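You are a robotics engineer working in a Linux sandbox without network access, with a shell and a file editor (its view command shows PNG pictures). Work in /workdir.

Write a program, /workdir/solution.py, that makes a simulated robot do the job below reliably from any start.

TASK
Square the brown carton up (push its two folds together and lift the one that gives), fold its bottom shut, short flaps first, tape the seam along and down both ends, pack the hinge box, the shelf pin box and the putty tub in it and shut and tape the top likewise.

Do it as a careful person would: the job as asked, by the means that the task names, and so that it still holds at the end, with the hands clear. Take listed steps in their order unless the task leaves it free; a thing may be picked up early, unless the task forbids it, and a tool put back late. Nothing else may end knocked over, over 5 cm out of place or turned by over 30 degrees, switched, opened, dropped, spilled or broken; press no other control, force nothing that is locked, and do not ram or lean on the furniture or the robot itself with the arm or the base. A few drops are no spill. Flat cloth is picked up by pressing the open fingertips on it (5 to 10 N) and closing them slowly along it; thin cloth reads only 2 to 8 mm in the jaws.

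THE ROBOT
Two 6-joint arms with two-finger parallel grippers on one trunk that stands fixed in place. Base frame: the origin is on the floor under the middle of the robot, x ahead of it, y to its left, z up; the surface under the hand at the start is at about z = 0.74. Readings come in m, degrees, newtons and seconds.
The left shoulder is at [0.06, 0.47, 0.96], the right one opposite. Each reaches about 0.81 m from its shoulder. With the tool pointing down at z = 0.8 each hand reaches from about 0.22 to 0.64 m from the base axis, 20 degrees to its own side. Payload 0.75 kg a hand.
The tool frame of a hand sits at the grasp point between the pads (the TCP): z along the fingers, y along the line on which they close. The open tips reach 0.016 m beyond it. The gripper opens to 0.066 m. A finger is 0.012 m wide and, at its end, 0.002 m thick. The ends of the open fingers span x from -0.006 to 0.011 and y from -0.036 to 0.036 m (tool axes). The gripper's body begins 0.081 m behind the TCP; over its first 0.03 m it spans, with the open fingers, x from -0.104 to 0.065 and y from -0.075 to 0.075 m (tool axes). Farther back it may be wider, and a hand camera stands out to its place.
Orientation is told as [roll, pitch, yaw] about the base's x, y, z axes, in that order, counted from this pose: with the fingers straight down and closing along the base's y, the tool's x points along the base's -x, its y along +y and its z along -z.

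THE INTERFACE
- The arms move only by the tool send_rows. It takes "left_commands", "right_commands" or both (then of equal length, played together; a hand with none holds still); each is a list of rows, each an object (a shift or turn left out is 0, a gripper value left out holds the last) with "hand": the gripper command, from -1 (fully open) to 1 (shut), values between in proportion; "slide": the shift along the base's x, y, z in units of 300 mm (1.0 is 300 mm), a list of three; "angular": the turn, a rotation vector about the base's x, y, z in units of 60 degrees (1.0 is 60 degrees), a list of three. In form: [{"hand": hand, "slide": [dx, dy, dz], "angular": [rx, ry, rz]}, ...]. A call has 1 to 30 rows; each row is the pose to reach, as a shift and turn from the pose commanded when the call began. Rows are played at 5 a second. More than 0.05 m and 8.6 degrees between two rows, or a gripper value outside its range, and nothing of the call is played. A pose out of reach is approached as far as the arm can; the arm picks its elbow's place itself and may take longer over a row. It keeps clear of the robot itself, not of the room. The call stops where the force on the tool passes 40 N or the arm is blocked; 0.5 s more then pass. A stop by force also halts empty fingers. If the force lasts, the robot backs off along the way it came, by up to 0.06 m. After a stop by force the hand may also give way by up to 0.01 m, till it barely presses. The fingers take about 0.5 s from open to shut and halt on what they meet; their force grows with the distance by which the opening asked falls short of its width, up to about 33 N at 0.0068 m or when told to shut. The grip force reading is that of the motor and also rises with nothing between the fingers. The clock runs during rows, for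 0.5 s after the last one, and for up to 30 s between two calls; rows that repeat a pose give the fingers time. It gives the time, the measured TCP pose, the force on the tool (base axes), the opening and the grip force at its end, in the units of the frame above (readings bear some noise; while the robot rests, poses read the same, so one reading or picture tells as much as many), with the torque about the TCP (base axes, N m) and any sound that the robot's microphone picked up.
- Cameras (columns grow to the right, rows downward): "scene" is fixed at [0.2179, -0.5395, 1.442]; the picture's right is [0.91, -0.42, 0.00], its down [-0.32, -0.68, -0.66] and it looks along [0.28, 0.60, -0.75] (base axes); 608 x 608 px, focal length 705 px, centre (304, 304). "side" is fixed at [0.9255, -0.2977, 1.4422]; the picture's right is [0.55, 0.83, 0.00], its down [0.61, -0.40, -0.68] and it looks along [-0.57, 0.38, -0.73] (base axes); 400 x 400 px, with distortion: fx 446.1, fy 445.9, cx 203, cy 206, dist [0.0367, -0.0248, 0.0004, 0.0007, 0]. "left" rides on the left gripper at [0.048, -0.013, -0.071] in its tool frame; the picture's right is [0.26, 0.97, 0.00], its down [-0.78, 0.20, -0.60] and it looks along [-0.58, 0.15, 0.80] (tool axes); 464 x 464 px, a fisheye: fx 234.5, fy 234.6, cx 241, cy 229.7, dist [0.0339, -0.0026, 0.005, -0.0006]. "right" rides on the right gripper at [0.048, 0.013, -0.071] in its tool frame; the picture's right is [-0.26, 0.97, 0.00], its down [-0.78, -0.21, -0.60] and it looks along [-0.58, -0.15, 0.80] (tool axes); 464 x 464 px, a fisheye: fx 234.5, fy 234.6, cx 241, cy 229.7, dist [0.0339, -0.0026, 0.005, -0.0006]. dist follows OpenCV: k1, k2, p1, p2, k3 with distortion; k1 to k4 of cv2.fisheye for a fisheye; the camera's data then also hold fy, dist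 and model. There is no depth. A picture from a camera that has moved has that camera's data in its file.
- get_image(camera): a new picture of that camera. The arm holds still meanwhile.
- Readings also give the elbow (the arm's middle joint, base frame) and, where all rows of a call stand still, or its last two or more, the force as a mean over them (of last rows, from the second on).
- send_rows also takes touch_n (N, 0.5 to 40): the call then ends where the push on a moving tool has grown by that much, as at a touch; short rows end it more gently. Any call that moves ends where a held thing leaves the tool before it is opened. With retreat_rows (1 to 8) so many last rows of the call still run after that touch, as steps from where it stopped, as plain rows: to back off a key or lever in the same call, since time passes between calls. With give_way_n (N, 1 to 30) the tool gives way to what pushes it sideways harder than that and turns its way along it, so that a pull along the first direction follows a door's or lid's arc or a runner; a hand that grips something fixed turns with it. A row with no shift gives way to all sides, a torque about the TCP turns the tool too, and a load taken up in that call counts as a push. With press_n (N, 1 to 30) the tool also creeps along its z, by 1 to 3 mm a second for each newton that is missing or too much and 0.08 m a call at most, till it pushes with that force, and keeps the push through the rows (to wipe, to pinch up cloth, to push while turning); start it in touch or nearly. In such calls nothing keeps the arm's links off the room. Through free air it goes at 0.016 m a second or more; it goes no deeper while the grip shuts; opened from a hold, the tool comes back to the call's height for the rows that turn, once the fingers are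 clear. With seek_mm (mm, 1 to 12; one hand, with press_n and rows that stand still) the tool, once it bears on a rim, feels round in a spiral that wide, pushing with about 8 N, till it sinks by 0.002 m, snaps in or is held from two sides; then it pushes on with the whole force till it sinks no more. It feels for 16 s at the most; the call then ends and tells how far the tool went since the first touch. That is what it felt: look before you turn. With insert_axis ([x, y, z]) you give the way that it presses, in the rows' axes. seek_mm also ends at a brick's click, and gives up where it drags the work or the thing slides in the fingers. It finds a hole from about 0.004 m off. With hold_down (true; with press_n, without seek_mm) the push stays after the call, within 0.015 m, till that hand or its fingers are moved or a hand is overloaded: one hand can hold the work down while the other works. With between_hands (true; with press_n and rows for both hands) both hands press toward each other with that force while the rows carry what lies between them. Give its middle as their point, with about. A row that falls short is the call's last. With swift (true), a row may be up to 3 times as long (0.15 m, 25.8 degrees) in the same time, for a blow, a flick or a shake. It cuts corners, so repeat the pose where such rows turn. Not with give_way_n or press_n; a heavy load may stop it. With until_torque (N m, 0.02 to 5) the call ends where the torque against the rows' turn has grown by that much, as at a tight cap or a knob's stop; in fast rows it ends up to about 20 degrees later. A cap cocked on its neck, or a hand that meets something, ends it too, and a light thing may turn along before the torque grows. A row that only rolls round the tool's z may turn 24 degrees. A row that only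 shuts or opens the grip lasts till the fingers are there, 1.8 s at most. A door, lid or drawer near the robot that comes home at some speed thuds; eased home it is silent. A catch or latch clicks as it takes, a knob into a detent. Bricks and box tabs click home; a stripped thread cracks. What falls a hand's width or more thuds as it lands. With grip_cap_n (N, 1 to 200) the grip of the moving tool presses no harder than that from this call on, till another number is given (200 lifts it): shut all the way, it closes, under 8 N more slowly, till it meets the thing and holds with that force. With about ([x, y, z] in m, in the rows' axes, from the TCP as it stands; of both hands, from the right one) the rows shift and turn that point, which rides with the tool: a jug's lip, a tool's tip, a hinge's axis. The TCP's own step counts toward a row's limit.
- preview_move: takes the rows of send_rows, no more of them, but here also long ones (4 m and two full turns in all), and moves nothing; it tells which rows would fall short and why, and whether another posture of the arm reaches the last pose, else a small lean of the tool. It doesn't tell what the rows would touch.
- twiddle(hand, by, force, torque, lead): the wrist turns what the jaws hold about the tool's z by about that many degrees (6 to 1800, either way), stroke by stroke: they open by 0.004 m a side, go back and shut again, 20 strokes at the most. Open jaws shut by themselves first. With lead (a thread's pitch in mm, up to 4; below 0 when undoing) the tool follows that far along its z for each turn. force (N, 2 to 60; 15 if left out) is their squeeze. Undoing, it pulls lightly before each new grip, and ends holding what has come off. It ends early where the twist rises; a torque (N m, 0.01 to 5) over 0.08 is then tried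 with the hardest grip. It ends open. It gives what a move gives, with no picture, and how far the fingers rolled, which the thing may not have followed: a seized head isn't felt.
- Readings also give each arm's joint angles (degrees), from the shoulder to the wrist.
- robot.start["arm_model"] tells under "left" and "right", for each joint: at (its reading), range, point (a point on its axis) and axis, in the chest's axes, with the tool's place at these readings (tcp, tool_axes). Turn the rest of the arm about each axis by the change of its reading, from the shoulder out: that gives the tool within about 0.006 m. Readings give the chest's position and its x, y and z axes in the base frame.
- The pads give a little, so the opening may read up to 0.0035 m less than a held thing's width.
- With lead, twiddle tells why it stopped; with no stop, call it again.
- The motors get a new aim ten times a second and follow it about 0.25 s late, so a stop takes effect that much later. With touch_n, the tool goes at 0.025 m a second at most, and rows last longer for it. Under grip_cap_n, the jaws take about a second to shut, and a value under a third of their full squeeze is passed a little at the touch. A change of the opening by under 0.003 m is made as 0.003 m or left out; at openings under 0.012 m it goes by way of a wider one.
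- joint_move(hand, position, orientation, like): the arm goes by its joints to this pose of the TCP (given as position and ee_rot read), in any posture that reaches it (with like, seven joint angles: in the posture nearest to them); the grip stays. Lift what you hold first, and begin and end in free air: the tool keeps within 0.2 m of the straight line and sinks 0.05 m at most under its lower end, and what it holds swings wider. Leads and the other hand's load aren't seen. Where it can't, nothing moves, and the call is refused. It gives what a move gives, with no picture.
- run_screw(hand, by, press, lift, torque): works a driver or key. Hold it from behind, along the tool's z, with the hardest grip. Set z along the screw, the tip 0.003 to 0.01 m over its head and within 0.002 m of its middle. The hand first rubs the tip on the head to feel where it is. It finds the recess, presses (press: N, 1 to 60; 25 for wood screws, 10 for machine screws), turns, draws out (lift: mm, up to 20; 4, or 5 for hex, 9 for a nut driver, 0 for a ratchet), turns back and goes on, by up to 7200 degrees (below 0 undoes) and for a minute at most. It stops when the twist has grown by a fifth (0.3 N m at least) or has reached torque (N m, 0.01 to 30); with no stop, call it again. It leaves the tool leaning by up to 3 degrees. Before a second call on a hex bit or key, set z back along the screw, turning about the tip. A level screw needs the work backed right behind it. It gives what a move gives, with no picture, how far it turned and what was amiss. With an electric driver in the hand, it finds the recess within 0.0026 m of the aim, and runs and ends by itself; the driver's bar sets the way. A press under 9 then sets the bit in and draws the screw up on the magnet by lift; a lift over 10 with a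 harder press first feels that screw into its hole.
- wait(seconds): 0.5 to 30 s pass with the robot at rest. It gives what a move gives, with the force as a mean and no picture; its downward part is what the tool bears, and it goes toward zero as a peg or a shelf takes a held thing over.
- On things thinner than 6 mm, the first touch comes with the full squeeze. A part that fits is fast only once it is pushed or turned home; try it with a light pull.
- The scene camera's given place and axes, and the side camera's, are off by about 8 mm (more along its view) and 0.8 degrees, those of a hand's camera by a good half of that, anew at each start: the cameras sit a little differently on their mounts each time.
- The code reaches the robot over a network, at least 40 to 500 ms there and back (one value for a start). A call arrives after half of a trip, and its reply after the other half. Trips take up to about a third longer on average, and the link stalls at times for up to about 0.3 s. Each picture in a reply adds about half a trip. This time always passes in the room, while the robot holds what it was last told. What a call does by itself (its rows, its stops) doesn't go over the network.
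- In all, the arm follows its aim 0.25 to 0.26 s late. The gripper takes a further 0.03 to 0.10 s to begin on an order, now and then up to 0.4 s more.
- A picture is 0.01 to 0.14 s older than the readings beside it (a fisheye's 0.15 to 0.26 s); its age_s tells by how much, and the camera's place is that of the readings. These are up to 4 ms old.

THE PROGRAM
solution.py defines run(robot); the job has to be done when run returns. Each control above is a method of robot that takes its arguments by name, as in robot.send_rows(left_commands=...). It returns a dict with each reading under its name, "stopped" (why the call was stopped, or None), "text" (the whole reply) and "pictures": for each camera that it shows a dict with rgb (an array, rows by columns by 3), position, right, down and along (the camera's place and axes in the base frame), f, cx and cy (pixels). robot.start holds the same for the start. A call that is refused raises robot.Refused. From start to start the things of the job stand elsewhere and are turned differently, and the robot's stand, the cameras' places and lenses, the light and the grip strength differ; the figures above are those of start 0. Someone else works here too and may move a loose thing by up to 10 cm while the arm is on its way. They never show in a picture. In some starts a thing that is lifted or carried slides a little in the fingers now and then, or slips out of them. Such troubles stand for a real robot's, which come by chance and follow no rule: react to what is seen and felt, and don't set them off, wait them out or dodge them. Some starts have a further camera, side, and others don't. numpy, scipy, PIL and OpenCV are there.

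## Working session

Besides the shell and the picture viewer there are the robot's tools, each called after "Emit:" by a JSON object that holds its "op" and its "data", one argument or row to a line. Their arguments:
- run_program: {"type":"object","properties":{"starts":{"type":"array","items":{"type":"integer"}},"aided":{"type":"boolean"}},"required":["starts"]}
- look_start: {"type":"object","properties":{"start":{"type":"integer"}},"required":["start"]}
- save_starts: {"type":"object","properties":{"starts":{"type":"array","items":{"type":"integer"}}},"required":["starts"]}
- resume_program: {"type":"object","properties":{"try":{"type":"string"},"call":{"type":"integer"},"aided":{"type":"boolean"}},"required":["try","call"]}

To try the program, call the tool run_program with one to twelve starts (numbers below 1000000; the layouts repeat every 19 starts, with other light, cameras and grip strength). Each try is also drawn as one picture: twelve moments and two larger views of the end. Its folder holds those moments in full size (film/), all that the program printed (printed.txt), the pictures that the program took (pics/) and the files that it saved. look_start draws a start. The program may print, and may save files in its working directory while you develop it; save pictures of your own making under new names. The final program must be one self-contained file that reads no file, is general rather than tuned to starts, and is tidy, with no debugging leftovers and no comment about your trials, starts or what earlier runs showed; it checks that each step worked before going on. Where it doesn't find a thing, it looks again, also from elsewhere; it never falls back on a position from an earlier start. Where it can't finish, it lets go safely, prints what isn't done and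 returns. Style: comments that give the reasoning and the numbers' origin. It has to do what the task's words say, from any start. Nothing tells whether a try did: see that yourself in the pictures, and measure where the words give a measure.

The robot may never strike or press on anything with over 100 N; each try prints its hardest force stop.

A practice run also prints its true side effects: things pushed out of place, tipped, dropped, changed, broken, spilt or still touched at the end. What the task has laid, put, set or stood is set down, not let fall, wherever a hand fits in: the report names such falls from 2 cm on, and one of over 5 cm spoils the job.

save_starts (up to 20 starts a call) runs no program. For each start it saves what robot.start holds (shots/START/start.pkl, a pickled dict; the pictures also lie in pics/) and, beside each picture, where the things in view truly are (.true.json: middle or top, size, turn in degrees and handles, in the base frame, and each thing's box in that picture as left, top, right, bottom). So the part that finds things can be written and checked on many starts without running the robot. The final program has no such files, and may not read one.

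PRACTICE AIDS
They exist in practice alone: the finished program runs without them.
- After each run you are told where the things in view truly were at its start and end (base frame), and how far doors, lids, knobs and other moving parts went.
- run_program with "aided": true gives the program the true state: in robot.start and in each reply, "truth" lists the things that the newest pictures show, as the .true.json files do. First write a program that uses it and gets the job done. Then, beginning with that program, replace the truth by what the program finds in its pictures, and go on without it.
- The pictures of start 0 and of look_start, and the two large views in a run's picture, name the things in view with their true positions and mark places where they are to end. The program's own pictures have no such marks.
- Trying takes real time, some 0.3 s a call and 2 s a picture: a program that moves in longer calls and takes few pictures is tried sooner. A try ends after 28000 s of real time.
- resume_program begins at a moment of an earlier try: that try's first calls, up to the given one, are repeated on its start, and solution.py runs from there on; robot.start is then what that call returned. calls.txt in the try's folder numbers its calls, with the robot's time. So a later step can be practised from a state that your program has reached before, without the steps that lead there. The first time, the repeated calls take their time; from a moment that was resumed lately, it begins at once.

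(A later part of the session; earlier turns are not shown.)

```bash
cd /workdir && cat src/a_geom.py src/b_vision.py src/c_motion.py src/c_seen.py
```

```text
import math
from collections import namedtuple

import cv2
import numpy as np
from scipy.optimize import least_squares
from scipy.spatial.transform import Rotation, Slerp

# ---------------------------------------------------------------- geometry
HANDS = ("left", "right")
SIDE = {"left": 1, "right": -1}          # sign of y on each arm's own side
X, Y, Z = np.eye(3)
DOWN = np.diag([-1.0, 1.0, -1.0])        # tool axes at roll = pitch = yaw = 0
TABLE = 0.74
TIP = 0.016                              # the fingertips reach this far beyond the TCP


def vec(*a):
    return np.array(a, float)


def unit(v):
    return np.asarray(v, float) / np.linalg.norm(v, axis=-1, keepdims=True)


def sin(deg):
    return math.sin(math.radians(deg))


def cos(deg):
    return math.cos(math.radians(deg))


def atan2(y, x):
    return math.degrees(math.atan2(y, x))


def acos(c):
    return math.degrees(math.acos(max(-1.0, min(1.0, c))))


def wrap(deg, period=360):
    return (deg + period / 2) % period - period / 2


def turn(rotvec):
    """Rotation matrix of a rotation vector in degrees, as in turn(30 * Z)."""
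    return cv2.Rodrigues(np.radians(np.asarray(rotvec, float)))[0]


def turn_of(R):
    return Rotation.from_matrix(R).as_rotvec(degrees=True)


def axes(z, y):
    """Tool axes with the fingers along z, closing as nearly along y as they can."""
    z = unit(z)
    y = unit(y - z * (z @ y))
    return np.stack([np.cross(y, z), y, z], 1)


# ---------------------------------------------------------------- arm kinematics
# Link lengths and ranges are those of robot.start["arm_model"]; the left arm mirrors the right.
SHOULDER = vec(0.06, -0.47, 0.96)
UPPER_ARM, FOREARM, WRIST_TO_TCP, ELBOW_KINK = 0.3059, 0.300, 0.1997, 11.31
JOINT_MIN = vec(-175, -104, 2, -175, -105, -175)
JOINT_MAX = vec(175, 70, 178, 175, 126, 175)


def mirror(hand, p, R):
    M = np.diag([1.0, -SIDE[hand], 1.0])
    return M @ p, M @ R @ M


def forward(hand, q):
    """TCP position and tool axes at six joint angles."""
    plane = turn(q[0] * Z)
    upper = plane @ turn((q[1] + ELBOW_KINK - 90) * Y)
    fore = plane @ turn((q[1] + q[2] - 90) * Y)
    G = fore @ turn(q[3] * X) @ turn(q[4] * Y) @ turn(q[5] * X)
    p = SHOULDER + UPPER_ARM * upper[:, 0] + FOREARM * fore[:, 0] + WRIST_TO_TCP * G[:, 0]
    return mirror(hand, p, np.stack([-G[:, 2], G[:, 1], G[:, 0]], 1))


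def inverse(hand, p, R, near):
    """Joint angles (elbow up) for a TCP pose; of the two wrist postures the one closer to near."""
    p, R = mirror(hand, p, R)
    d = p - WRIST_TO_TCP * R[:, 2] - SHOULDER
    span, rise = np.linalg.norm(d), atan2(d[2], math.hypot(d[0], d[1]))
    upper = rise + acos((UPPER_ARM**2 + span**2 - FOREARM**2) / (2 * UPPER_ARM * span))
    fore = rise - acos((FOREARM**2 + span**2 - UPPER_ARM**2) / (2 * FOREARM * span))
    arm = [atan2(d[1], d[0]), 90 - upper - ELBOW_KINK, upper + ELBOW_KINK - fore]
    F = turn(arm[0] * Z) @ turn(-fore * Y)
    z = F.T @ R[:, 2]
    roll, bend = atan2(z[1], -z[2]), acos(z[0])
    y = (F @ turn(roll * X) @ turn(bend * Y)).T @ R[:, 1]
    spin = atan2(y[2], y[1])
    both = vec(*arm, roll, bend, spin), vec(*arm, wrap(roll + 180), -bend, wrap(spin + 180))
    return min(both, key=lambda q: np.abs(q - near).sum())


def jacobian(hand, q):
    """Shift (m) and turn (radians) of the TCP per degree of each joint, 6 x 6."""
    p, R = forward(hand, q)
    columns = []
    for step in 0.01 * np.eye(6):
        p1, R1 = forward(hand, q + step)
        W = R1 @ R.T
        columns.append(np.r_[p1 - p, W[2, 1], W[0, 2], W[1, 0]] / 0.01)
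    return np.stack(columns, 1)


# ---------------------------------------------------------------- pictures
class View:
    """One picture of a hand's fisheye camera, with the joint readings it was taken at."""

    def __init__(self, hand, data, joints, error):
        self.hand, self.joints = hand, joints
        self.focal, self.centre = vec(data["f"], data["fy"]), vec(data["cx"], data["cy"]) - 0.5
        self.lens = np.r_[np.asarray(data["dist"], float)[::-1], 1.0]
        u, _, vt = np.linalg.svd(np.stack([data["right"], data["down"], data["along"]], 1))
        p, R = forward(hand, joints)
        self.mount = R.T @ (np.asarray(data["position"]) - p), R.T @ u @ vt
        self.place(error)
        self.rgb = self.balanced(np.asarray(data["rgb"], np.float32))

    def place(self, error):
        """error: six joint offsets, then the mount's turn (degrees) and shift (mm)."""
        p, R = forward(self.hand, self.joints + error[:6])
        self.p = p + R @ (self.mount[0] + error[9:] / 1000)
        self.R = R @ turn(error[6:9]) @ self.mount[1]

    def balanced(self, rgb):
        """Scale the colours so that the grey table reads 1, 1, 1 in any light and camera."""
        spots = np.stack(np.meshgrid(np.arange(0.21, 0.62, 0.01), np.arange(-0.5, 0.5, 0.01), [TABLE]), -1)
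        uv = self.pixel(spots.reshape(-1, 3))
        seen = sample(rgb, uv[self.inside(uv)])
        seen = seen[seen.max(1) > 0.4 * np.percentile(rgb.max(2), 90)]
        seen = seen[np.ptp(seen, axis=1) < 0.22 * seen.max(1)]
        return rgb / (np.median(seen, 0) if len(seen) > 30 else np.percentile(rgb, 75)).astype(np.float32)

    def pixel(self, points):
        c = (points - self.p) @ self.R
        r = np.hypot(c[..., 0], c[..., 1]) + 1e-12
        angle = np.minimum(np.arctan2(r, c[..., 2]), 1.9)
        return c[..., :2] * (angle * np.polyval(self.lens, angle**2) / r)[..., None] * self.focal + self.centre

    def ray(self, uv):
        xy = (uv - self.centre) / self.focal
        r = np.linalg.norm(xy, axis=-1, keepdims=True) + 1e-12
        angle = r
        for _ in range(10):
            angle = r / np.polyval(self.lens, angle**2)
        return np.concatenate([xy * np.sin(angle) / r, np.cos(angle)], -1) @ self.R.T

    def inside(self, uv, margin=3):
        """Within the 464 px picture and the lens's circle of light."""
        lit = np.linalg.norm((uv - self.centre) / self.focal, axis=-1) < 1.1
        return lit & (uv > margin).all(-1) & (uv < 463 - margin).all(-1)


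def sample(image, uv):
    """The image's values at pixel places of any shape."""
    flat = uv.reshape(-1, 2).astype(np.float32)
    rows = np.resize(flat, (len(flat) // 1000 + 1, 1000, 2))       # cv2 limits a map's width
    out = cv2.remap(image, rows, None, cv2.INTER_LINEAR)
    return out.reshape(-1, *image.shape[2:])[:len(flat)].reshape(*uv.shape[:-1], *image.shape[2:])


def warmth(rgb):
    """About 0 on the table, 0.3 on card, over 0.45 on tape; shade changes it little."""
    return (rgb[..., 0] - rgb[..., 2]) / (rgb[..., 0] + rgb[..., 2] + 0.1)


# ---------------------------------------------------------------- the flat carton
LONG, SHORT, BOARD = 0.22, 0.15, 0.0035      # walls between their creases; the card's thickness
HALF_HEIGHT, FLAP = 0.051, 0.076             # long walls; the short ones are a card's thickness lower
FLAT_HALF = (LONG + SHORT) / 2


def flat_outline():
    """Points and outward normals on the flat carton's upper rim, about its middle (folds at -y, +y)."""
    slot = SHORT - FLAT_HALF
    rim = []
    for y in np.linspace(-0.175, 0.175, 30):
        if abs(y - slot) > 0.01:
            rim += [(s * (HALF_HEIGHT + FLAP - BOARD * (y < slot)), y, s, 0) for s in (1, -1)]
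    for x in np.linspace(-0.115, 0.115, 24):
        if abs(abs(x) - HALF_HEIGHT) > 0.007:
            rim += [(x, s * (FLAT_HALF - 0.003 * (abs(x) > HALF_HEIGHT)), 0, s) for s in (1, -1)]
    rim = np.array(rim)
    # The upper layer gapes by 2 degrees from the right fold to the slot and lies level from there.
    z = TABLE + 2 * BOARD + sin(2) * np.minimum(rim[:, 1] + FLAT_HALF, SHORT)
    return np.c_[rim[:, :2], z], np.c_[rim[:, 2:], 0 * z]


def rough_flat(views):
    """x, y, yaw of the biggest brown patch on the table, or None if it isn't the carton's size."""
    step = 0.004
    grid = np.stack(np.meshgrid(np.arange(0.17, 0.64, step), np.arange(-0.4, 0.4, step), [TABLE + 0.01]), -1)[:, :, 0]
    votes = 0
    for view in views:
        uv = view.pixel(grid)
        rgb = sample(view.rgb, uv)
        brown = (warmth(rgb) > 0.11) & (warmth(rgb) < 0.42)
        votes = votes + view.inside(uv) * (rgb.max(-1) > 0.55) * (2.0 * brown - 1)
    mask = cv2.morphologyEx(np.uint8(cv2.blur(votes, (5, 5)) > 0), cv2.MORPH_OPEN,
                            cv2.getStructuringElement(cv2.MORPH_ELLIPSE, (35, 35)))
    patches = cv2.findContours(mask, cv2.RETR_EXTERNAL, cv2.CHAIN_APPROX_NONE)[0]
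    if not patches:
        return None
    middle, size, yaw = cv2.minAreaRect(max(patches, key=cv2.contourArea))
    if abs(max(size) * step - 2 * FLAT_HALF) > 0.05 or abs(min(size) * step - 2 * (HALF_HEIGHT + FLAP)) > 0.05:
        return None
    return np.r_[grid[0, 0, :2] + step * vec(*middle), wrap(yaw + 90 * (size[0] > size[1]), 180)]


def outline_marks(view, points, normals, reach):
    """Where, within reach px across each rim point, brown gives way to table: (kept, pixel, normal)."""
    uv = view.pixel(points)
    along = unit(view.pixel(points + 0.001 * np.cross(Z, normals)) - uv)
    out = along[:, ::-1] * (1, -1)
    out *= np.sign(np.sum(out * (view.pixel(points + 0.001 * normals) - uv), 1))[:, None]
    steps = np.arange(-reach - 8, reach + 8.1, 0.5)
    line = uv[:, None] + steps[:, None] * out[:, None]
    rgb = sample(view.rgb, line)
    kernel = np.r_[np.arange(1, 7), 0, -np.arange(6, 0, -1)] / 21
    drop = cv2.filter2D(np.clip(warmth(rgb) / 0.3, 0, 1), -1, kernel[None])
    best = 16 + np.argmax(drop[:, 16:-16] - 0.2 * np.abs(steps[16:-16]) / reach, 1)
    rows = np.arange(len(uv))
    # Something black beyond the edge is a finger or an arm in front of the carton.
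    kept = (drop[rows, best] > 0.3) & (rgb[rows, best + 14].max(1) > 0.55) & view.inside(line[rows, best], 6)
    return kept, line[rows, best][kept], out[kept]


def fingertip_marks(views):
    """Both open fingertips of one hand: (points in the tool frame, the pixels that show them)."""
    view = views[0]
    view.place(np.zeros(12))
    p, R = forward(view.hand, view.joints)
    # Only the fingers are black in every picture.
    black = np.max([cv2.blur(v.rgb.max(2), (3, 3)) for v in views], 0) < 0.55
    black = np.argwhere(black)[:, ::-1]
    points, found = FINGERTIPS * (1, SIDE[view.hand], 1), []
    for point in points:
        uv = view.pixel(p + R @ point)
        close = black[np.linalg.norm(black - uv, axis=1) < 45]
        ahead = close @ unit(uv - view.pixel(p + R @ (point - 0.02 * Z)))
        found.append(close[ahead > ahead.max() - 12].mean(0) if len(close) else uv)
    return points, np.array(found)


# Middle of the last 12 px of each open finger's outline in the left hand's tool frame.
FINGERTIPS = np.array([(0.0054, -0.0358, 0.012), (0.0053, 0.0327, 0.010)])
# Expected sizes of the joints' offsets (the tool is "2 to 6 degrees" off) and of the mount's errors.
ERROR_SPREAD = vec(1.5, 1.5, 1.5, 2.5, 2.5, 2.5, 0.4, 0.4, 0.4, 3, 3, 3)


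def calibrate(views, flat):
    """Both arms' errors and the flat carton's x, y, yaw, such that its rim fits in all pictures."""
    points, normals = flat_outline()
    by_hand = [[view for view in views if view.hand == hand] for hand in HANDS]
    fingers = [(own[0], *fingertip_marks(own)) for own in by_hand]

    def placed(x):
        errors = {"left": x[3:15], "right": x[15:]}
        for view in views:
            view.place(errors[view.hand])
        R = turn(x[2] * Z)
        return errors, points @ R.T + vec(x[0], x[1], 0) / 1000, normals @ R.T

    def misfit(x):
        errors, rim, _ = placed(x)
        across = [np.sum((view.pixel(rim[kept]) - uv) * out, 1) for view, (kept, uv, out) in zip(views, marks)]
        for view, tips, uv in fingers:
            p, R = forward(view.hand, view.joints + errors[view.hand][:6])
            across += [(view.pixel(p + tips @ R.T) - uv).ravel() / 4] * 24     # trusted to about 1 px
        return np.concatenate(across + [x[3:] / np.tile(ERROR_SPREAD, 2)] * 4)

    x = np.r_[flat * (1000, 1000, 1), np.zeros(24)]
    for reach in (28, 16, 8, 4, 3):
        _, rim, outward = placed(x)
        marks = [outline_marks(view, rim, outward, reach) for view in views]
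        fit = least_squares(misfit, x, loss="soft_l1", f_scale=reach / 4, max_nfev=8)
        x = fit.x
    return placed(x)[0], x[:3] / (1000, 1000, 1), np.median(np.abs(fit.fun))


# ---------------------------------------------------------------- moving
# Degrees by which each joint's command has to differ from its goal: the sag under the arm's
# own weight, and the lead that it takes to overcome the joint's friction.
SAG = vec(0, -0.9, -0.4, 0, 0, 0)
FRICTION = vec(0.13, 0.6, 0.45, 0.22, 0.24, 0.18)
GIVE = vec(0.72, 0.17, 0.22, 0.9, 0.45, 0.9)     # degrees that each joint yields per N m
OPEN, SHUT = -1.0, 1.0

# Fingertip position and tool axes as they truly are, and the force that the tips are to exert there.
Pose = namedtuple("Pose", "p R push", defaults=[np.zeros(3)])


def opening(width):
    """The gripper command for this gap between the fingers."""
    return max(OPEN, (0.03 - width) / 0.04)


class Unfinished(Exception):
    """A step could not be done."""


class Arm:
    """Turns true poses into commands, and readings into true poses."""

    def __init__(self, hand):
        self.hand = hand
        self.error = np.zeros(12)
        self.trim = np.zeros(6)           # what settling has added; it fades as the arm moves on
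        self.lead = np.zeros(6)           # -1 to 1: the way that each joint last moved
        self.point, self.frame = TIP * Z, np.eye(3)      # what poses refer to, in the tool frame

    def read(self, reply):
        R = Rotation.from_euler("xyz", reply[self.hand + "_ee_rot"], degrees=True).as_matrix() @ DOWN
        self.reading = vec(*reply[self.hand + "_position"]), R
        self.joints = inverse(self.hand, *self.reading, np.delete(reply[self.hand + "_joint angles"], 2))
        self.force = vec(*reply[self.hand + "_wrist_force"])
        self.width = reply[self.hand + "_width"]

    @property
    def pose(self):
        p, R = forward(self.hand, self.joints + self.error[:6])
        return Pose(p + R @ self.point, R @ self.frame)

    def steer(self, thing=None):
        """From now on poses are those of a held thing that is at this pose now, or of the bare tips."""
        p, R = forward(self.hand, self.joints + self.error[:6])
        self.point, self.frame = (R.T @ (thing.p - p), R.T @ thing.R) if thing else (TIP * Z, np.eye(3))
        p, R = forward(self.hand, self.goal + self.error[:6])
        self.aim = Pose(p + R @ self.point, R @ self.frame, self.aim.push)

    def hold_here(self):
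        """After a stop the robot counts its rows from the measured pose."""
        self.sent, self.aim, self.goal = self.reading, self.pose, self.joints

    def joints_for(self, pose):
        R = pose.R @ self.frame.T
        return inverse(self.hand, pose.p - R @ self.point, R, self.goal) - self.error[:6]

    def command_for(self, pose):
        goal = self.joints_for(pose)
        self.lead = np.clip(self.lead + (goal - self.goal) / 0.15, -1, 1)
        self.trim = self.trim * math.exp(-np.abs(goal - self.goal).max() / 25)
        self.aim, self.goal = pose, goal
        command = goal + SAG + self.trim + self.lead * FRICTION
        if pose.push.any():
            wrench = np.r_[pose.push, np.cross(pose.R @ self.frame.T @ self.point, pose.push)]
            command = command + GIVE * np.degrees(wrench @ jacobian(self.hand, goal))
        return forward(self.hand, command)

    def rows_for(self, poses, grip):
        p0, R0 = self.sent
        rows = []
        for pose in poses:
            p, R = self.sent = self.command_for(pose)
            rows.append({"slide": ((p - p0) / 0.3).tolist(), "angular": (turn_of(R @ R0.T) / 60).tolist()})
            if grip is not None:
                rows[-1]["hand"] = float(grip)
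        return rows

    def correct(self):
        miss = self.goal - self.joints
        self.lead = np.where(np.abs(miss) > 0.15, np.sign(miss), self.lead)
        self.trim = np.clip(self.trim + 0.6 * miss, -1.5, 1.5)


def between(a, b, count):
    share = np.arange(1, count + 1) / count
    turns = Slerp([0, 1], Rotation.from_matrix([a.R, b.R]))(share).as_matrix()
    return [Pose(a.p + s * (b.p - a.p), R, a.push + s * (b.push - a.push)) for s, R in zip(share, turns)]


class Body:
    def __init__(self, robot):
        self.robot = robot
        self.arms = {hand: Arm(hand) for hand in HANDS}
        self.left, self.right = self.arms.values()
        self.read(robot.start)
        for arm in self.arms.values():
            arm.hold_here()

    def read(self, reply):
        for arm in self.arms.values():
            arm.read(reply)
        return reply

    def jump(self, hand, pose, wrist=None):
        """Go by the joints. Unlike rows this names an absolute pose, so the command is known afterwards."""
        arm = self.arms[hand]
        if wrist:
            arm.goal = np.r_[arm.goal[:3], wrist]
        p, R = arm.sent = arm.command_for(pose)
        rpy = Rotation.from_matrix(R @ DOWN).as_euler("xyz", degrees=True)
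        like = np.insert(arm.goal, 2, 0).tolist()
        if self.read(self.robot.joint_move(hand=hand, position=p.tolist(), orientation=rpy.tolist(), like=like))["stopped"]:
            arm.hold_here()

    def move(self, speed=0.15, grip=None, left=None, right=None, **options):
        """Take one hand or both in step through a pose or a list of poses. False if that was stopped."""
        ways = {hand: [self.arms[hand].aim] + (way if isinstance(way, list) else [way])
                for hand, way in zip(HANDS, (left, right)) if way is not None}
        poses = {hand: [] for hand in ways}
        for leg in zip(*(zip(way, way[1:]) for way in ways.values())):
            # Five rows a second; 5 degrees or 5 N a row leave room for the lead under the limit of 8.6 degrees.
            count = max(max(np.linalg.norm(b.p - a.p) * 5 / speed,
                            (np.linalg.norm(turn_of(b.R @ a.R.T)) + np.linalg.norm(b.push - a.push)) / 5)
                        for a, b in leg)
            for hand, (a, b) in zip(ways, leg):
                poses[hand] += between(a, b, max(1, math.ceil(count - 1e-6)))
        for first in range(0, max(map(len, poses.values())), 30):
            rows = {hand + "_commands": self.arms[hand].rows_for(poses[hand][first:first + 30], grip) for hand in ways}
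            if self.read(self.robot.send_rows(**rows, **options))["stopped"]:
                for arm in self.arms.values():
                    arm.hold_here()
                return False
        return True

    def settle(self, *hands, within=0.0015):
        """In free air: take out what the soft joints still miss their aim by."""
        for _ in range(4):
            off = [arm for arm in map(self.arms.get, hands) if np.linalg.norm(arm.pose.p - arm.aim.p) > within]
            if not off:
                return
            for arm in off:
                arm.correct()
            self.move(**{arm.hand: arm.aim for arm in off})

    def grip(self, hand, value, **options):
        self.move(grip=value, **{hand: self.arms[hand].aim}, **options)

    def pause(self, seconds):
        self.read(self.robot.wait(seconds=seconds))

    def look(self, hand):
        arm = self.arms[hand]
        return View(hand, self.robot.get_image(camera=hand)["pictures"][hand], arm.joints, arm.error)


# ---------------------------------------------------------------- the squared carton
class Carton(namedtuple("Carton", "x y yaw lying short long lower")):
    """The middle of its walls, its heading, whether it lies on a long wall, and by how many degrees the upper
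    (if it lies, the far) short and long flaps and the lower ones are folded in."""

    def at(self, place):
        return Carton(*place, *self[3:])

    @property
    def R(self):
        """Its axes: x across the seam, y along it, z out of the upper opening."""
        return turn(self.yaw * Z) @ turn(90 * self.lying * Y)

    @property
    def reaches(self):
        """From its middle to its lower and its upper end."""
        return [HALF_HEIGHT + max(FLAP * cos(angle), BOARD / 2) for angle in (self.lower, self.long)]

    @property
    def middle(self):
        return vec(self.x, self.y, TABLE + (SHORT / 2 + BOARD if self.lying else self.reaches[0]))

    @property
    def rim(self):
        """The origin of its axes, midway between the upper long flaps' creases."""
        return self.middle + HALF_HEIGHT * self.R[:, 2]

    def pose(self, p, R, push=(0, 0, 0)):
        return Pose(self.rim + self.R @ p, self.R @ R, self.R @ push)


# ---------------------------------------------------------------- the tape gun
ROLLER = vec(0.2346, -0.033, 0)
```

```bash
cd /workdir && cat src/d_task.py src/e_shut.py src/f_tape.py
```

```text
# ---------------------------------------------------------------- first look
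def leaning(hand, lean, spin, pitch=0):
    """Fingers down, spun about the upright, then leant to point toward the other arm and pitched to
    point back at the robot. At a spin of 90 the camera is on the inner side, at -90 on the outer."""
    s = SIDE[hand]
    return turn(pitch * Y) @ turn(-s * lean * X) @ turn(s * spin * Z) @ DOWN


# Fingertip x, y (own side), z, then lean, spin and pitch: postures as unlike as those of the job,
# all with the marked-out work place in the part of the picture that the fingers leave free.
SURVEY = [(0.36, 0.15, 0.97, 10, 0, 0), (0.36, 0.13, 0.95, 30, 60, 0), (0.38, 0.16, 0.95, 15, -80, 0),
          (0.42, 0.20, 0.91, 55, -40, 15), (0.33, 0.20, 0.91, 60, 10, -25)]


def survey(body):
    """Find the flat carton and, from its known size, both arms' errors."""
    views = []
    for x, y, z, *turns in SURVEY:
        poses = {hand: Pose(vec(x, SIDE[hand] * y, z), leaning(hand, *turns)) for hand in HANDS}
        if views:
            body.move(**poses)
        else:
            for hand in sorted(HANDS, key=lambda h: SIDE[h] * body.arms[h].pose.p[1]):
                body.jump(hand, poses[hand])
        body.read(body.robot.wait(seconds=0.5))
        views += [body.look(hand) for hand in HANDS]
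    errors, flat, misfit = calibrate(views, rough_flat(views))
    for hand, arm in body.arms.items():
        arm.error = errors[hand]
        arm.aim = arm.pose
    return flat, views


# ---------------------------------------------------------------- squaring up
class Folds:
    """Poses of the shut fingertips on the two folds of the carton while it lies on a long wall."""

    def __init__(self, right_fold, yaw):
        self.origin, self.R = vec(*right_fold[:2], TABLE + BOARD), turn(yaw * Z)
        self.raised = dict.fromkeys(HANDS, 0.0)      # how much too high each fingertip's height reads

    def corner(self, hand, y, z, lean, squeeze=0, down=0):
        """The tips' leading corner, 9 mm off the tool's axis, at y, z from the right fold's crease."""
        R = self.R @ leaning(hand, lean, 90)
        return Pose(self.origin + self.R @ vec(0, y, z + self.raised[hand]) - 0.009 * R[:, 0], R,
                    self.R @ vec(0, -SIDE[hand] * squeeze, -down))

    def lifter(self, angle, squeeze=0, down=0, y=0, z=0):
        return self.corner("left", LONG + SHORT * cos(angle) + y, SHORT * sin(angle) + z, 17, squeeze, down)

    def anvil(self, angle, squeeze=0, down=0, y=0, z=0):
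        """Its heel is on the table. It leans back as the wall rises, since the camera stands out 34 degrees."""
        lean = np.interp(angle, (55, 88), (17, 38))
        return self.corner("right", y - 0.003 * sin(angle), z + 0.011 * sin(lean) - BOARD, lean, squeeze, down)


def square_up(body, flat):
    across = turn(flat[2] * Z) @ Y
    folds = Folds(vec(*flat[:2], 0) - FLAT_HALF * across, flat[2])
    start = folds.origin
    body.move(grip=SHUT, left=folds.lifter(0, y=0.05, z=0.07), right=folds.corner("right", -0.01, 0.07, -10))
    body.move(0.06, left=folds.lifter(0, y=0.05, z=0.01), right=folds.corner("right", -0.011, 0.01, -10))
    body.settle(*HANDS)
    body.move(0.02, left=folds.lifter(0, 0, 2, 0.05, -0.002), right=folds.corner("right", -0.011, -0.0055, -10, 0, 2))
    st('touch')
    folds.raised = {hand: arm.pose.p[2] - arm.aim.p[2] - 0.002 for hand, arm in body.arms.items()}
    body.move(left=folds.lifter(2, y=0.05), right=folds.corner("right", -0.011, -0.001, -10))
    folds.origin = start + 0.032 * across
    body.move(0.04, left=folds.lifter(2, y=0.014), right=folds.anvil(2, y=0.005, z=0.002))
    body.move(0.02, right=[folds.anvil(2, y=-0.002, z=0.002), folds.anvil(2, 0, 2, -0.002)])
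    body.settle("left", within=0.001)
    body.move(0.02, left=folds.lifter(2))
    forces = range(2, 27, 4)
    body.move(left=[folds.lifter(2, f) for f in forces], right=[folds.anvil(2, f, 1) for f in forces])
    st('squeezed')
    arc = (5, 26), (8, 24), (14, 18), (25, 10), (35, 7), (45, 5), (58, 4)
    body.move(0.03, left=[folds.lifter(*a) for a in arc], right=[folds.anvil(*a, z=a[0] / 2e4) for a in arc])
    st('popped')
    folds.origin, folds.R = vec(0.38, start[1] + 0.163, start[2]), np.eye(3)
    body.move(0.06, left=folds.lifter(58, 4), right=folds.anvil(58, 4, z=0.0035))
    body.move(0.04, left=[folds.lifter(a, 2, 2) for a in (73, 88)], right=[folds.anvil(a, 2, z=0.002) for a in (73, 88)])
    body.move(left=folds.lifter(90, 2, 12))
    body.move(right=[folds.corner("right", -0.06, 0.09, 38), folds.corner("right", -0.2, 0.16, 45)])
    body.move(0.06, left=[folds.lifter(a, 1, 10 if a < 115 else 5) for a in np.linspace(90, 132, 8)])
    body.pause(6)
    body.move(0.06, left=[folds.lifter(a, z=max(0, 100 - a) / 1000) for a in np.linspace(132, 65, 10)])


# ---------------------------------------------------------------- turning over
END = LONG / 2 + BOARD       # a short wall's outer face


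def both(body, place, carton, stations, **options):
    """Both hands alike, each at its own end of the carton, so that their pushes cancel."""
    return body.move(**{hand: [place(carton, hand, *station) for station in stations] for hand in HANDS}, **options)


def overlook(body, carton):
    body.move(grip=OPEN, **{hand: Pose(vec(0.39, carton.y + SIDE[hand] * 0.19, 1.07), leaning(hand, 38, 0, 6))
                            for hand in HANDS})
    return [body.look(hand) for hand in HANDS]


def on_short_wall(carton, hand, off=0, up=0, push=0):
    """Both open fingertips side by side. A lying carton is pushed low down, or it would shear."""
    s, frame = SIDE[hand], turn(carton.yaw * Z)
    camera_out = carton.lying or hand == "left"
    R = leaning(hand, 24, -90) if camera_out else leaning(hand, 50, 90)
    z = TABLE + 0.04 if carton.lying else carton.rim[2] - 0.02
    spot = vec(0, s * (END + off), z + up) - (-0.002 if camera_out else 0.009) * R[:, 0]
    return Pose(vec(carton.x, carton.y, 0) + frame @ spot, frame @ R, -s * push * frame @ Y)


def slide(body, carton, goal):
    """Push the carton to another place and heading between both open hands."""
    both(body, on_short_wall, carton, [(0.04, 0.11), (0.015,)], grip=OPEN)
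    body.settle(*HANDS)
    both(body, on_short_wall, carton, [(0,), (0, 0, 5)], speed=0.04)
    way = [carton.at(place) for place in np.linspace(carton[:3], goal, 9)]
    body.move(0.08, **{hand: [on_short_wall(step, hand, 0, 0, 5) for step in way] for hand in HANDS})
    both(body, on_short_wall, way[-1], [(0,), (0.012,)], speed=0.05)
    both(body, on_short_wall, way[-1], [(0.03, 0.11)])
    return way[-1]


def clasp(spot, hand, yaw, off=0, squeeze=0, up=0, lean=80):
    """The shut fingertips end-on against a short wall: only their ends grip on card."""
    s, frame = SIDE[hand], turn(yaw * Z)
    return Pose(spot + frame @ vec(0, s * (END + off), up), frame @ leaning(hand, lean, -75), -s * squeeze * frame @ Y)


def tip_over(body, carton, home):
    """A quarter turn that brings the far side up. Held beyond its centre of mass, it hangs that way by itself."""
    if carton.lying:
        after, rise = carton.at(home)._replace(lying=False), 0
    else:
        after, rise = Carton(home[0] - 0.035, home[1], 0, True, 0, 0, 90), -0.012
    start = carton.middle + turn(carton.yaw * Z) @ vec(0.043, 0, rise)
    end, yaw = after.middle + vec(-rise, 0, 0.043), carton.yaw
    top = vec(*end[:2], TABLE + math.hypot(start[2] - TABLE, end[2] - TABLE) + 0.015)
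    both(body, clasp, start, [(yaw, 0.04, 0, 0.14, 45), (yaw, 0.015, 0, 0.04, 70), (yaw, 0.01)], grip=SHUT)
    body.settle(*HANDS)
    both(body, clasp, start, [(yaw,), (yaw, 0, 5)], speed=0.04)
    way = [(start + (k, k, min(1, 0.15 + 1.8 * k)) * (top - start), (1 - k) * yaw) for k in np.linspace(0, 1, 7)]
    body.move(0.1, **{hand: [clasp(spot, hand, yaw, 0, 5) for spot, yaw in way] for hand in HANDS})
    st('turned')
    both(body, clasp, end, [(0, 0, 5, 0.012)], speed=0.1)
    both(body, clasp, end, [(0, 0, 5, 0.002), (0, 0, 0, 0.002), (0, 0.008, 0, 0.004)], speed=0.03)
    both(body, clasp, end, [(0, 0.015, 0, 0.04, 70), (0, 0.04, 0, 0.1, 55)])
    return after


# ---------------------------------------------------------------- folding
def at_short_flap(carton, hand, lean, off=0, z=-0.01, push=0):
    """The lower fingertip braces the wall under the crease; the upper one sweeps the flap as the hand rises."""
    s, R = SIDE[hand], leaning(hand, lean, 0, -15)
    return carton.pose(vec(0.025, s * (END + off), z) - s * 0.034 * R[:, 1], R, push * R[:, 2])


def crease_short_flaps(body, carton):
    both(body, at_short_flap, carton, [(30, 0.08, 0.08), (60, 0.045)], grip=OPEN)
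    body.settle(*HANDS)
    both(body, at_short_flap, carton, [(60, 0.03)] + [(lean, 0, -0.01, 4) for lean in (60, 45, 30, 15, 5)], speed=0.04)
    body.pause(6)
    st('short')
    both(body, at_short_flap, carton, [(10, 0.018, 0.03), (40, 0.06, 0.03)])


def gap_at_corner(angle, inset):
    """Across and up from the fingertip on the short flap to the one on the long flap."""
    radius = np.interp(angle, (0, 30), (0.04, 0.06))
    return inset + BOARD - radius * sin(angle), (radius * cos(angle) + 0.005) / sin(57)


def at_corner(carton, hand, angle, down=0, out=0, up=0, inset=0.037):
    """One fingertip pins the short flap; the hand rolls about it, so that the other sweeps a long flap."""
    s, gap = SIDE[hand], gap_at_corner(angle, inset)
    R = leaning(hand, 57, s * atan2(*gap))
    to_middle = -s * (min(0.066, math.hypot(*gap)) / 2 + 0.002) * R[:, 1] - 0.0035 * R[:, 0]
    return carton.pose(vec(s * (SHORT / 2 - inset), s * (0.085 + out), up - 0.005) + to_middle, R, -down * Z)


def catch_short_flaps(body, carton):
    both(body, at_corner, carton, [(-14, 0, 0.075, 0.05)], grip=OPEN)
    body.settle(*HANDS)
    both(body, at_corner, carton, [(-14, 0, 0, 0.03), (-14, 2), (-14, 10)], speed=0.05)
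    st('pinned')
    both(body, at_corner, carton, [(angle, 10) for angle in (0, 10, 20, 30)])
    for angle in (40, 50):
        both(body, at_corner, carton, [(angle, 10)], grip=opening(math.hypot(*gap_at_corner(angle, 0.037))))
    body.pause(6)
    st('50')
    both(body, at_corner, carton, [(30, 8), (10, 8), (-14, 8), (-14, 0)], grip=OPEN)
    st('unrolled')
    both(body, at_corner, carton, [(-14, 0, 0.003, 0.02, 0.047), (-14, 0, 0.05, 0.05, 0.05)], speed=0.04)


def on_long_flap(carton, hand, angle, push=0, up=0):
    s, R = SIDE[hand], leaning(hand, 45, 0, -12)
    along, out = vec(-s * sin(angle), 0, cos(angle)), vec(s * cos(angle), 0, sin(angle))
    crease = vec(s * (SHORT + BOARD) / 2, -s * 0.007, up)
    return carton.pose(crease + 0.053 * along + 0.005 * out - 0.0035 * R[:, 0], R, -push * out)


def crease_long_flaps(body, carton):
    both(body, on_long_flap, carton, [(5, 0, 0.05)], grip=SHUT)
    body.settle(*HANDS)
    both(body, on_long_flap, carton, [(5,)] + [(angle, min(5, angle / 8)) for angle in range(20, 91, 10)], speed=0.04)
    body.pause(6)
    st('shut')
    both(body, on_long_flap, carton, [(70,), (50,), (35, 0, 0.03)], speed=0.06)


def astride(carton, y, z, push=0):
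    return carton.pose(vec(0, y, z + 0.007), leaning("left", 30, -90), -push * Z)


# ---------------------------------------------------------------- taping
def upright(lean=0):
    """The gun's axes when it runs toward +y with its handle leaning ahead by so much."""
    return turn(-lean * X) @ turn(180 * Z) @ turn(90 * Y)


def standing_up(gun):
    """The gun from lying to standing on its roller. The table bears it, or it would pivot in the jaws."""
    yaw = atan2(gun.R[1, 0], gun.R[0, 0])
    return [Pose(vec(*(gun.p[:2] + k * (GUN_STANDS - gun.p[:2])), TABLE + 0.029 * cos(90 * k) + 0.018 * sin(90 * k)),
                 turn((yaw - (120 + yaw) * k**2) * Z) @ turn(90 * k * Y), min(1.5, 15 * k) * Z)
            for k in np.linspace(0, 1, 11)]


GUN_STANDS = vec(0.40, -0.34)


def take_gun(body, gun):
    R = gun.R @ turn(6 * X) @ turn(8 * Y) @ turn(180 * Z) @ DOWN
    p = gun.p + gun.R @ (vec(0.043, 0, -0.022) - ROLLER)
    body.jump("right", Pose(p + 0.17 * Z, turn(10 * X) @ R), (-170, -60, 10))
    body.move(grip=-0.2, right=Pose(p - 0.07 * R[:, 2], R))
    body.settle("right")
    S.tag = 'pregun'; body.look("right")
    body.move(0.05, right=Pose(p, R))
    body.settle("right")
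    body.grip("right", SHUT)
    body.right.steer(gun)
    body.move(0.08, right=standing_up(gun))


def lay_gun_down(body, place):
    way = standing_up(place)[::-1]
    body.move(0.08, right=[Pose(vec(0.44, -0.3, 0.86), way[0].R, 3 * Z), way[0]._replace(p=way[0].p + 0.03 * Z)])
    body.move(0.06, right=way)
    body.right.steer()
    body.grip("right", -0.2)
    p, R, _ = body.right.aim
    body.move(0.08, right=[Pose(p - 0.07 * R[:, 2], R), Pose(p + 0.17 * Z, turn(10 * X) @ R)])
    body.jump("right", Pose(vec(0.38, -0.25, 1.05), leaning("right", 20, 0)), (0, 80, 30))


def on_seam(carton, y, z, lean=0, ahead=0, down=0):
    """The roller's axle, z above the shut flaps. The gun weighs 3 N."""
    x = np.interp(y, (-0.1, 0.126), (np.interp(z, (-0.06, 0), (-0.003, -0.012)), 0.006))
    return carton.pose(vec(x, y, z + BOARD / 2), upright(lean), vec(0, ahead, 3 - down))


def beside_seam(carton, z, push=0):
    return carton.pose(vec(0.062, 0.04, z + 0.007), turn(-50 * Z) @ leaning("left", 45, 0), -push * Z)


def tape(body, carton):
    def roll(*stations, speed=0.03):
        return body.move(speed, right=[on_seam(carton, *station) for station in stations])

    body.move(left=astride(carton, 0, 0.07))
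    body.settle("left")
    body.move(0.04, left=[astride(carton, 0, 0.04), astride(carton, 0, 0.002, 14)])
    S.tag = 'astride'; body.look("left"); g('held', carton)
    roll((-0.15, -0.06, -35), speed=0.08)
    body.settle("right")
    roll((-0.126, -0.065, -35), (-0.126, -0.065, -35, 12))
    g('press', carton)
    roll((-0.126, -0.04, -35, 12, -2), (-0.126, 0.005, -35, 10, -2), (-0.126, 0.028, -25, 7, -2))
    g('corner', carton)
    roll((-0.103, 0.022, -15, 1, -1), (-0.103, 0.012, -5, 1, 10), (-0.05, 0.012, 0, 2, 10))
    g('in', carton)
    body.move(left=[astride(carton, 0, 0.012), astride(carton, 0.03, 0.052)])
    body.move(grip=SHUT, left=beside_seam(carton, 0.04))
    body.move(0.04, left=beside_seam(carton, 0, 15))
    roll((0.035, 0.012, 0, 2, 10), (0.10, 0.012, 26, 2, 10))
    g('edge', carton)
    roll((0.105, 0.012, 61, 0, 5))
    roll((0.115, 0.012, 61), (0.128, 0.003, 61), (0.126, -0.006, 61, -5), (0.126, -0.01, 61, -10))
    g('round', carton)
    roll((0.126, -0.02, 60, -10), (0.126, -0.04, 56, -10))
    g('end', carton)
    roll((0.126, -0.04, 46, -10))
    g('cut', carton)
    roll((0.137, -0.04, 46), (0.137, 0.06, 46), speed=0.025)
    g('up', carton)
    roll((-0.16, 0.06), speed=0.05)
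    body.move(0.08, left=[beside_seam(carton, 0), beside_seam(carton, 0.08)])
```

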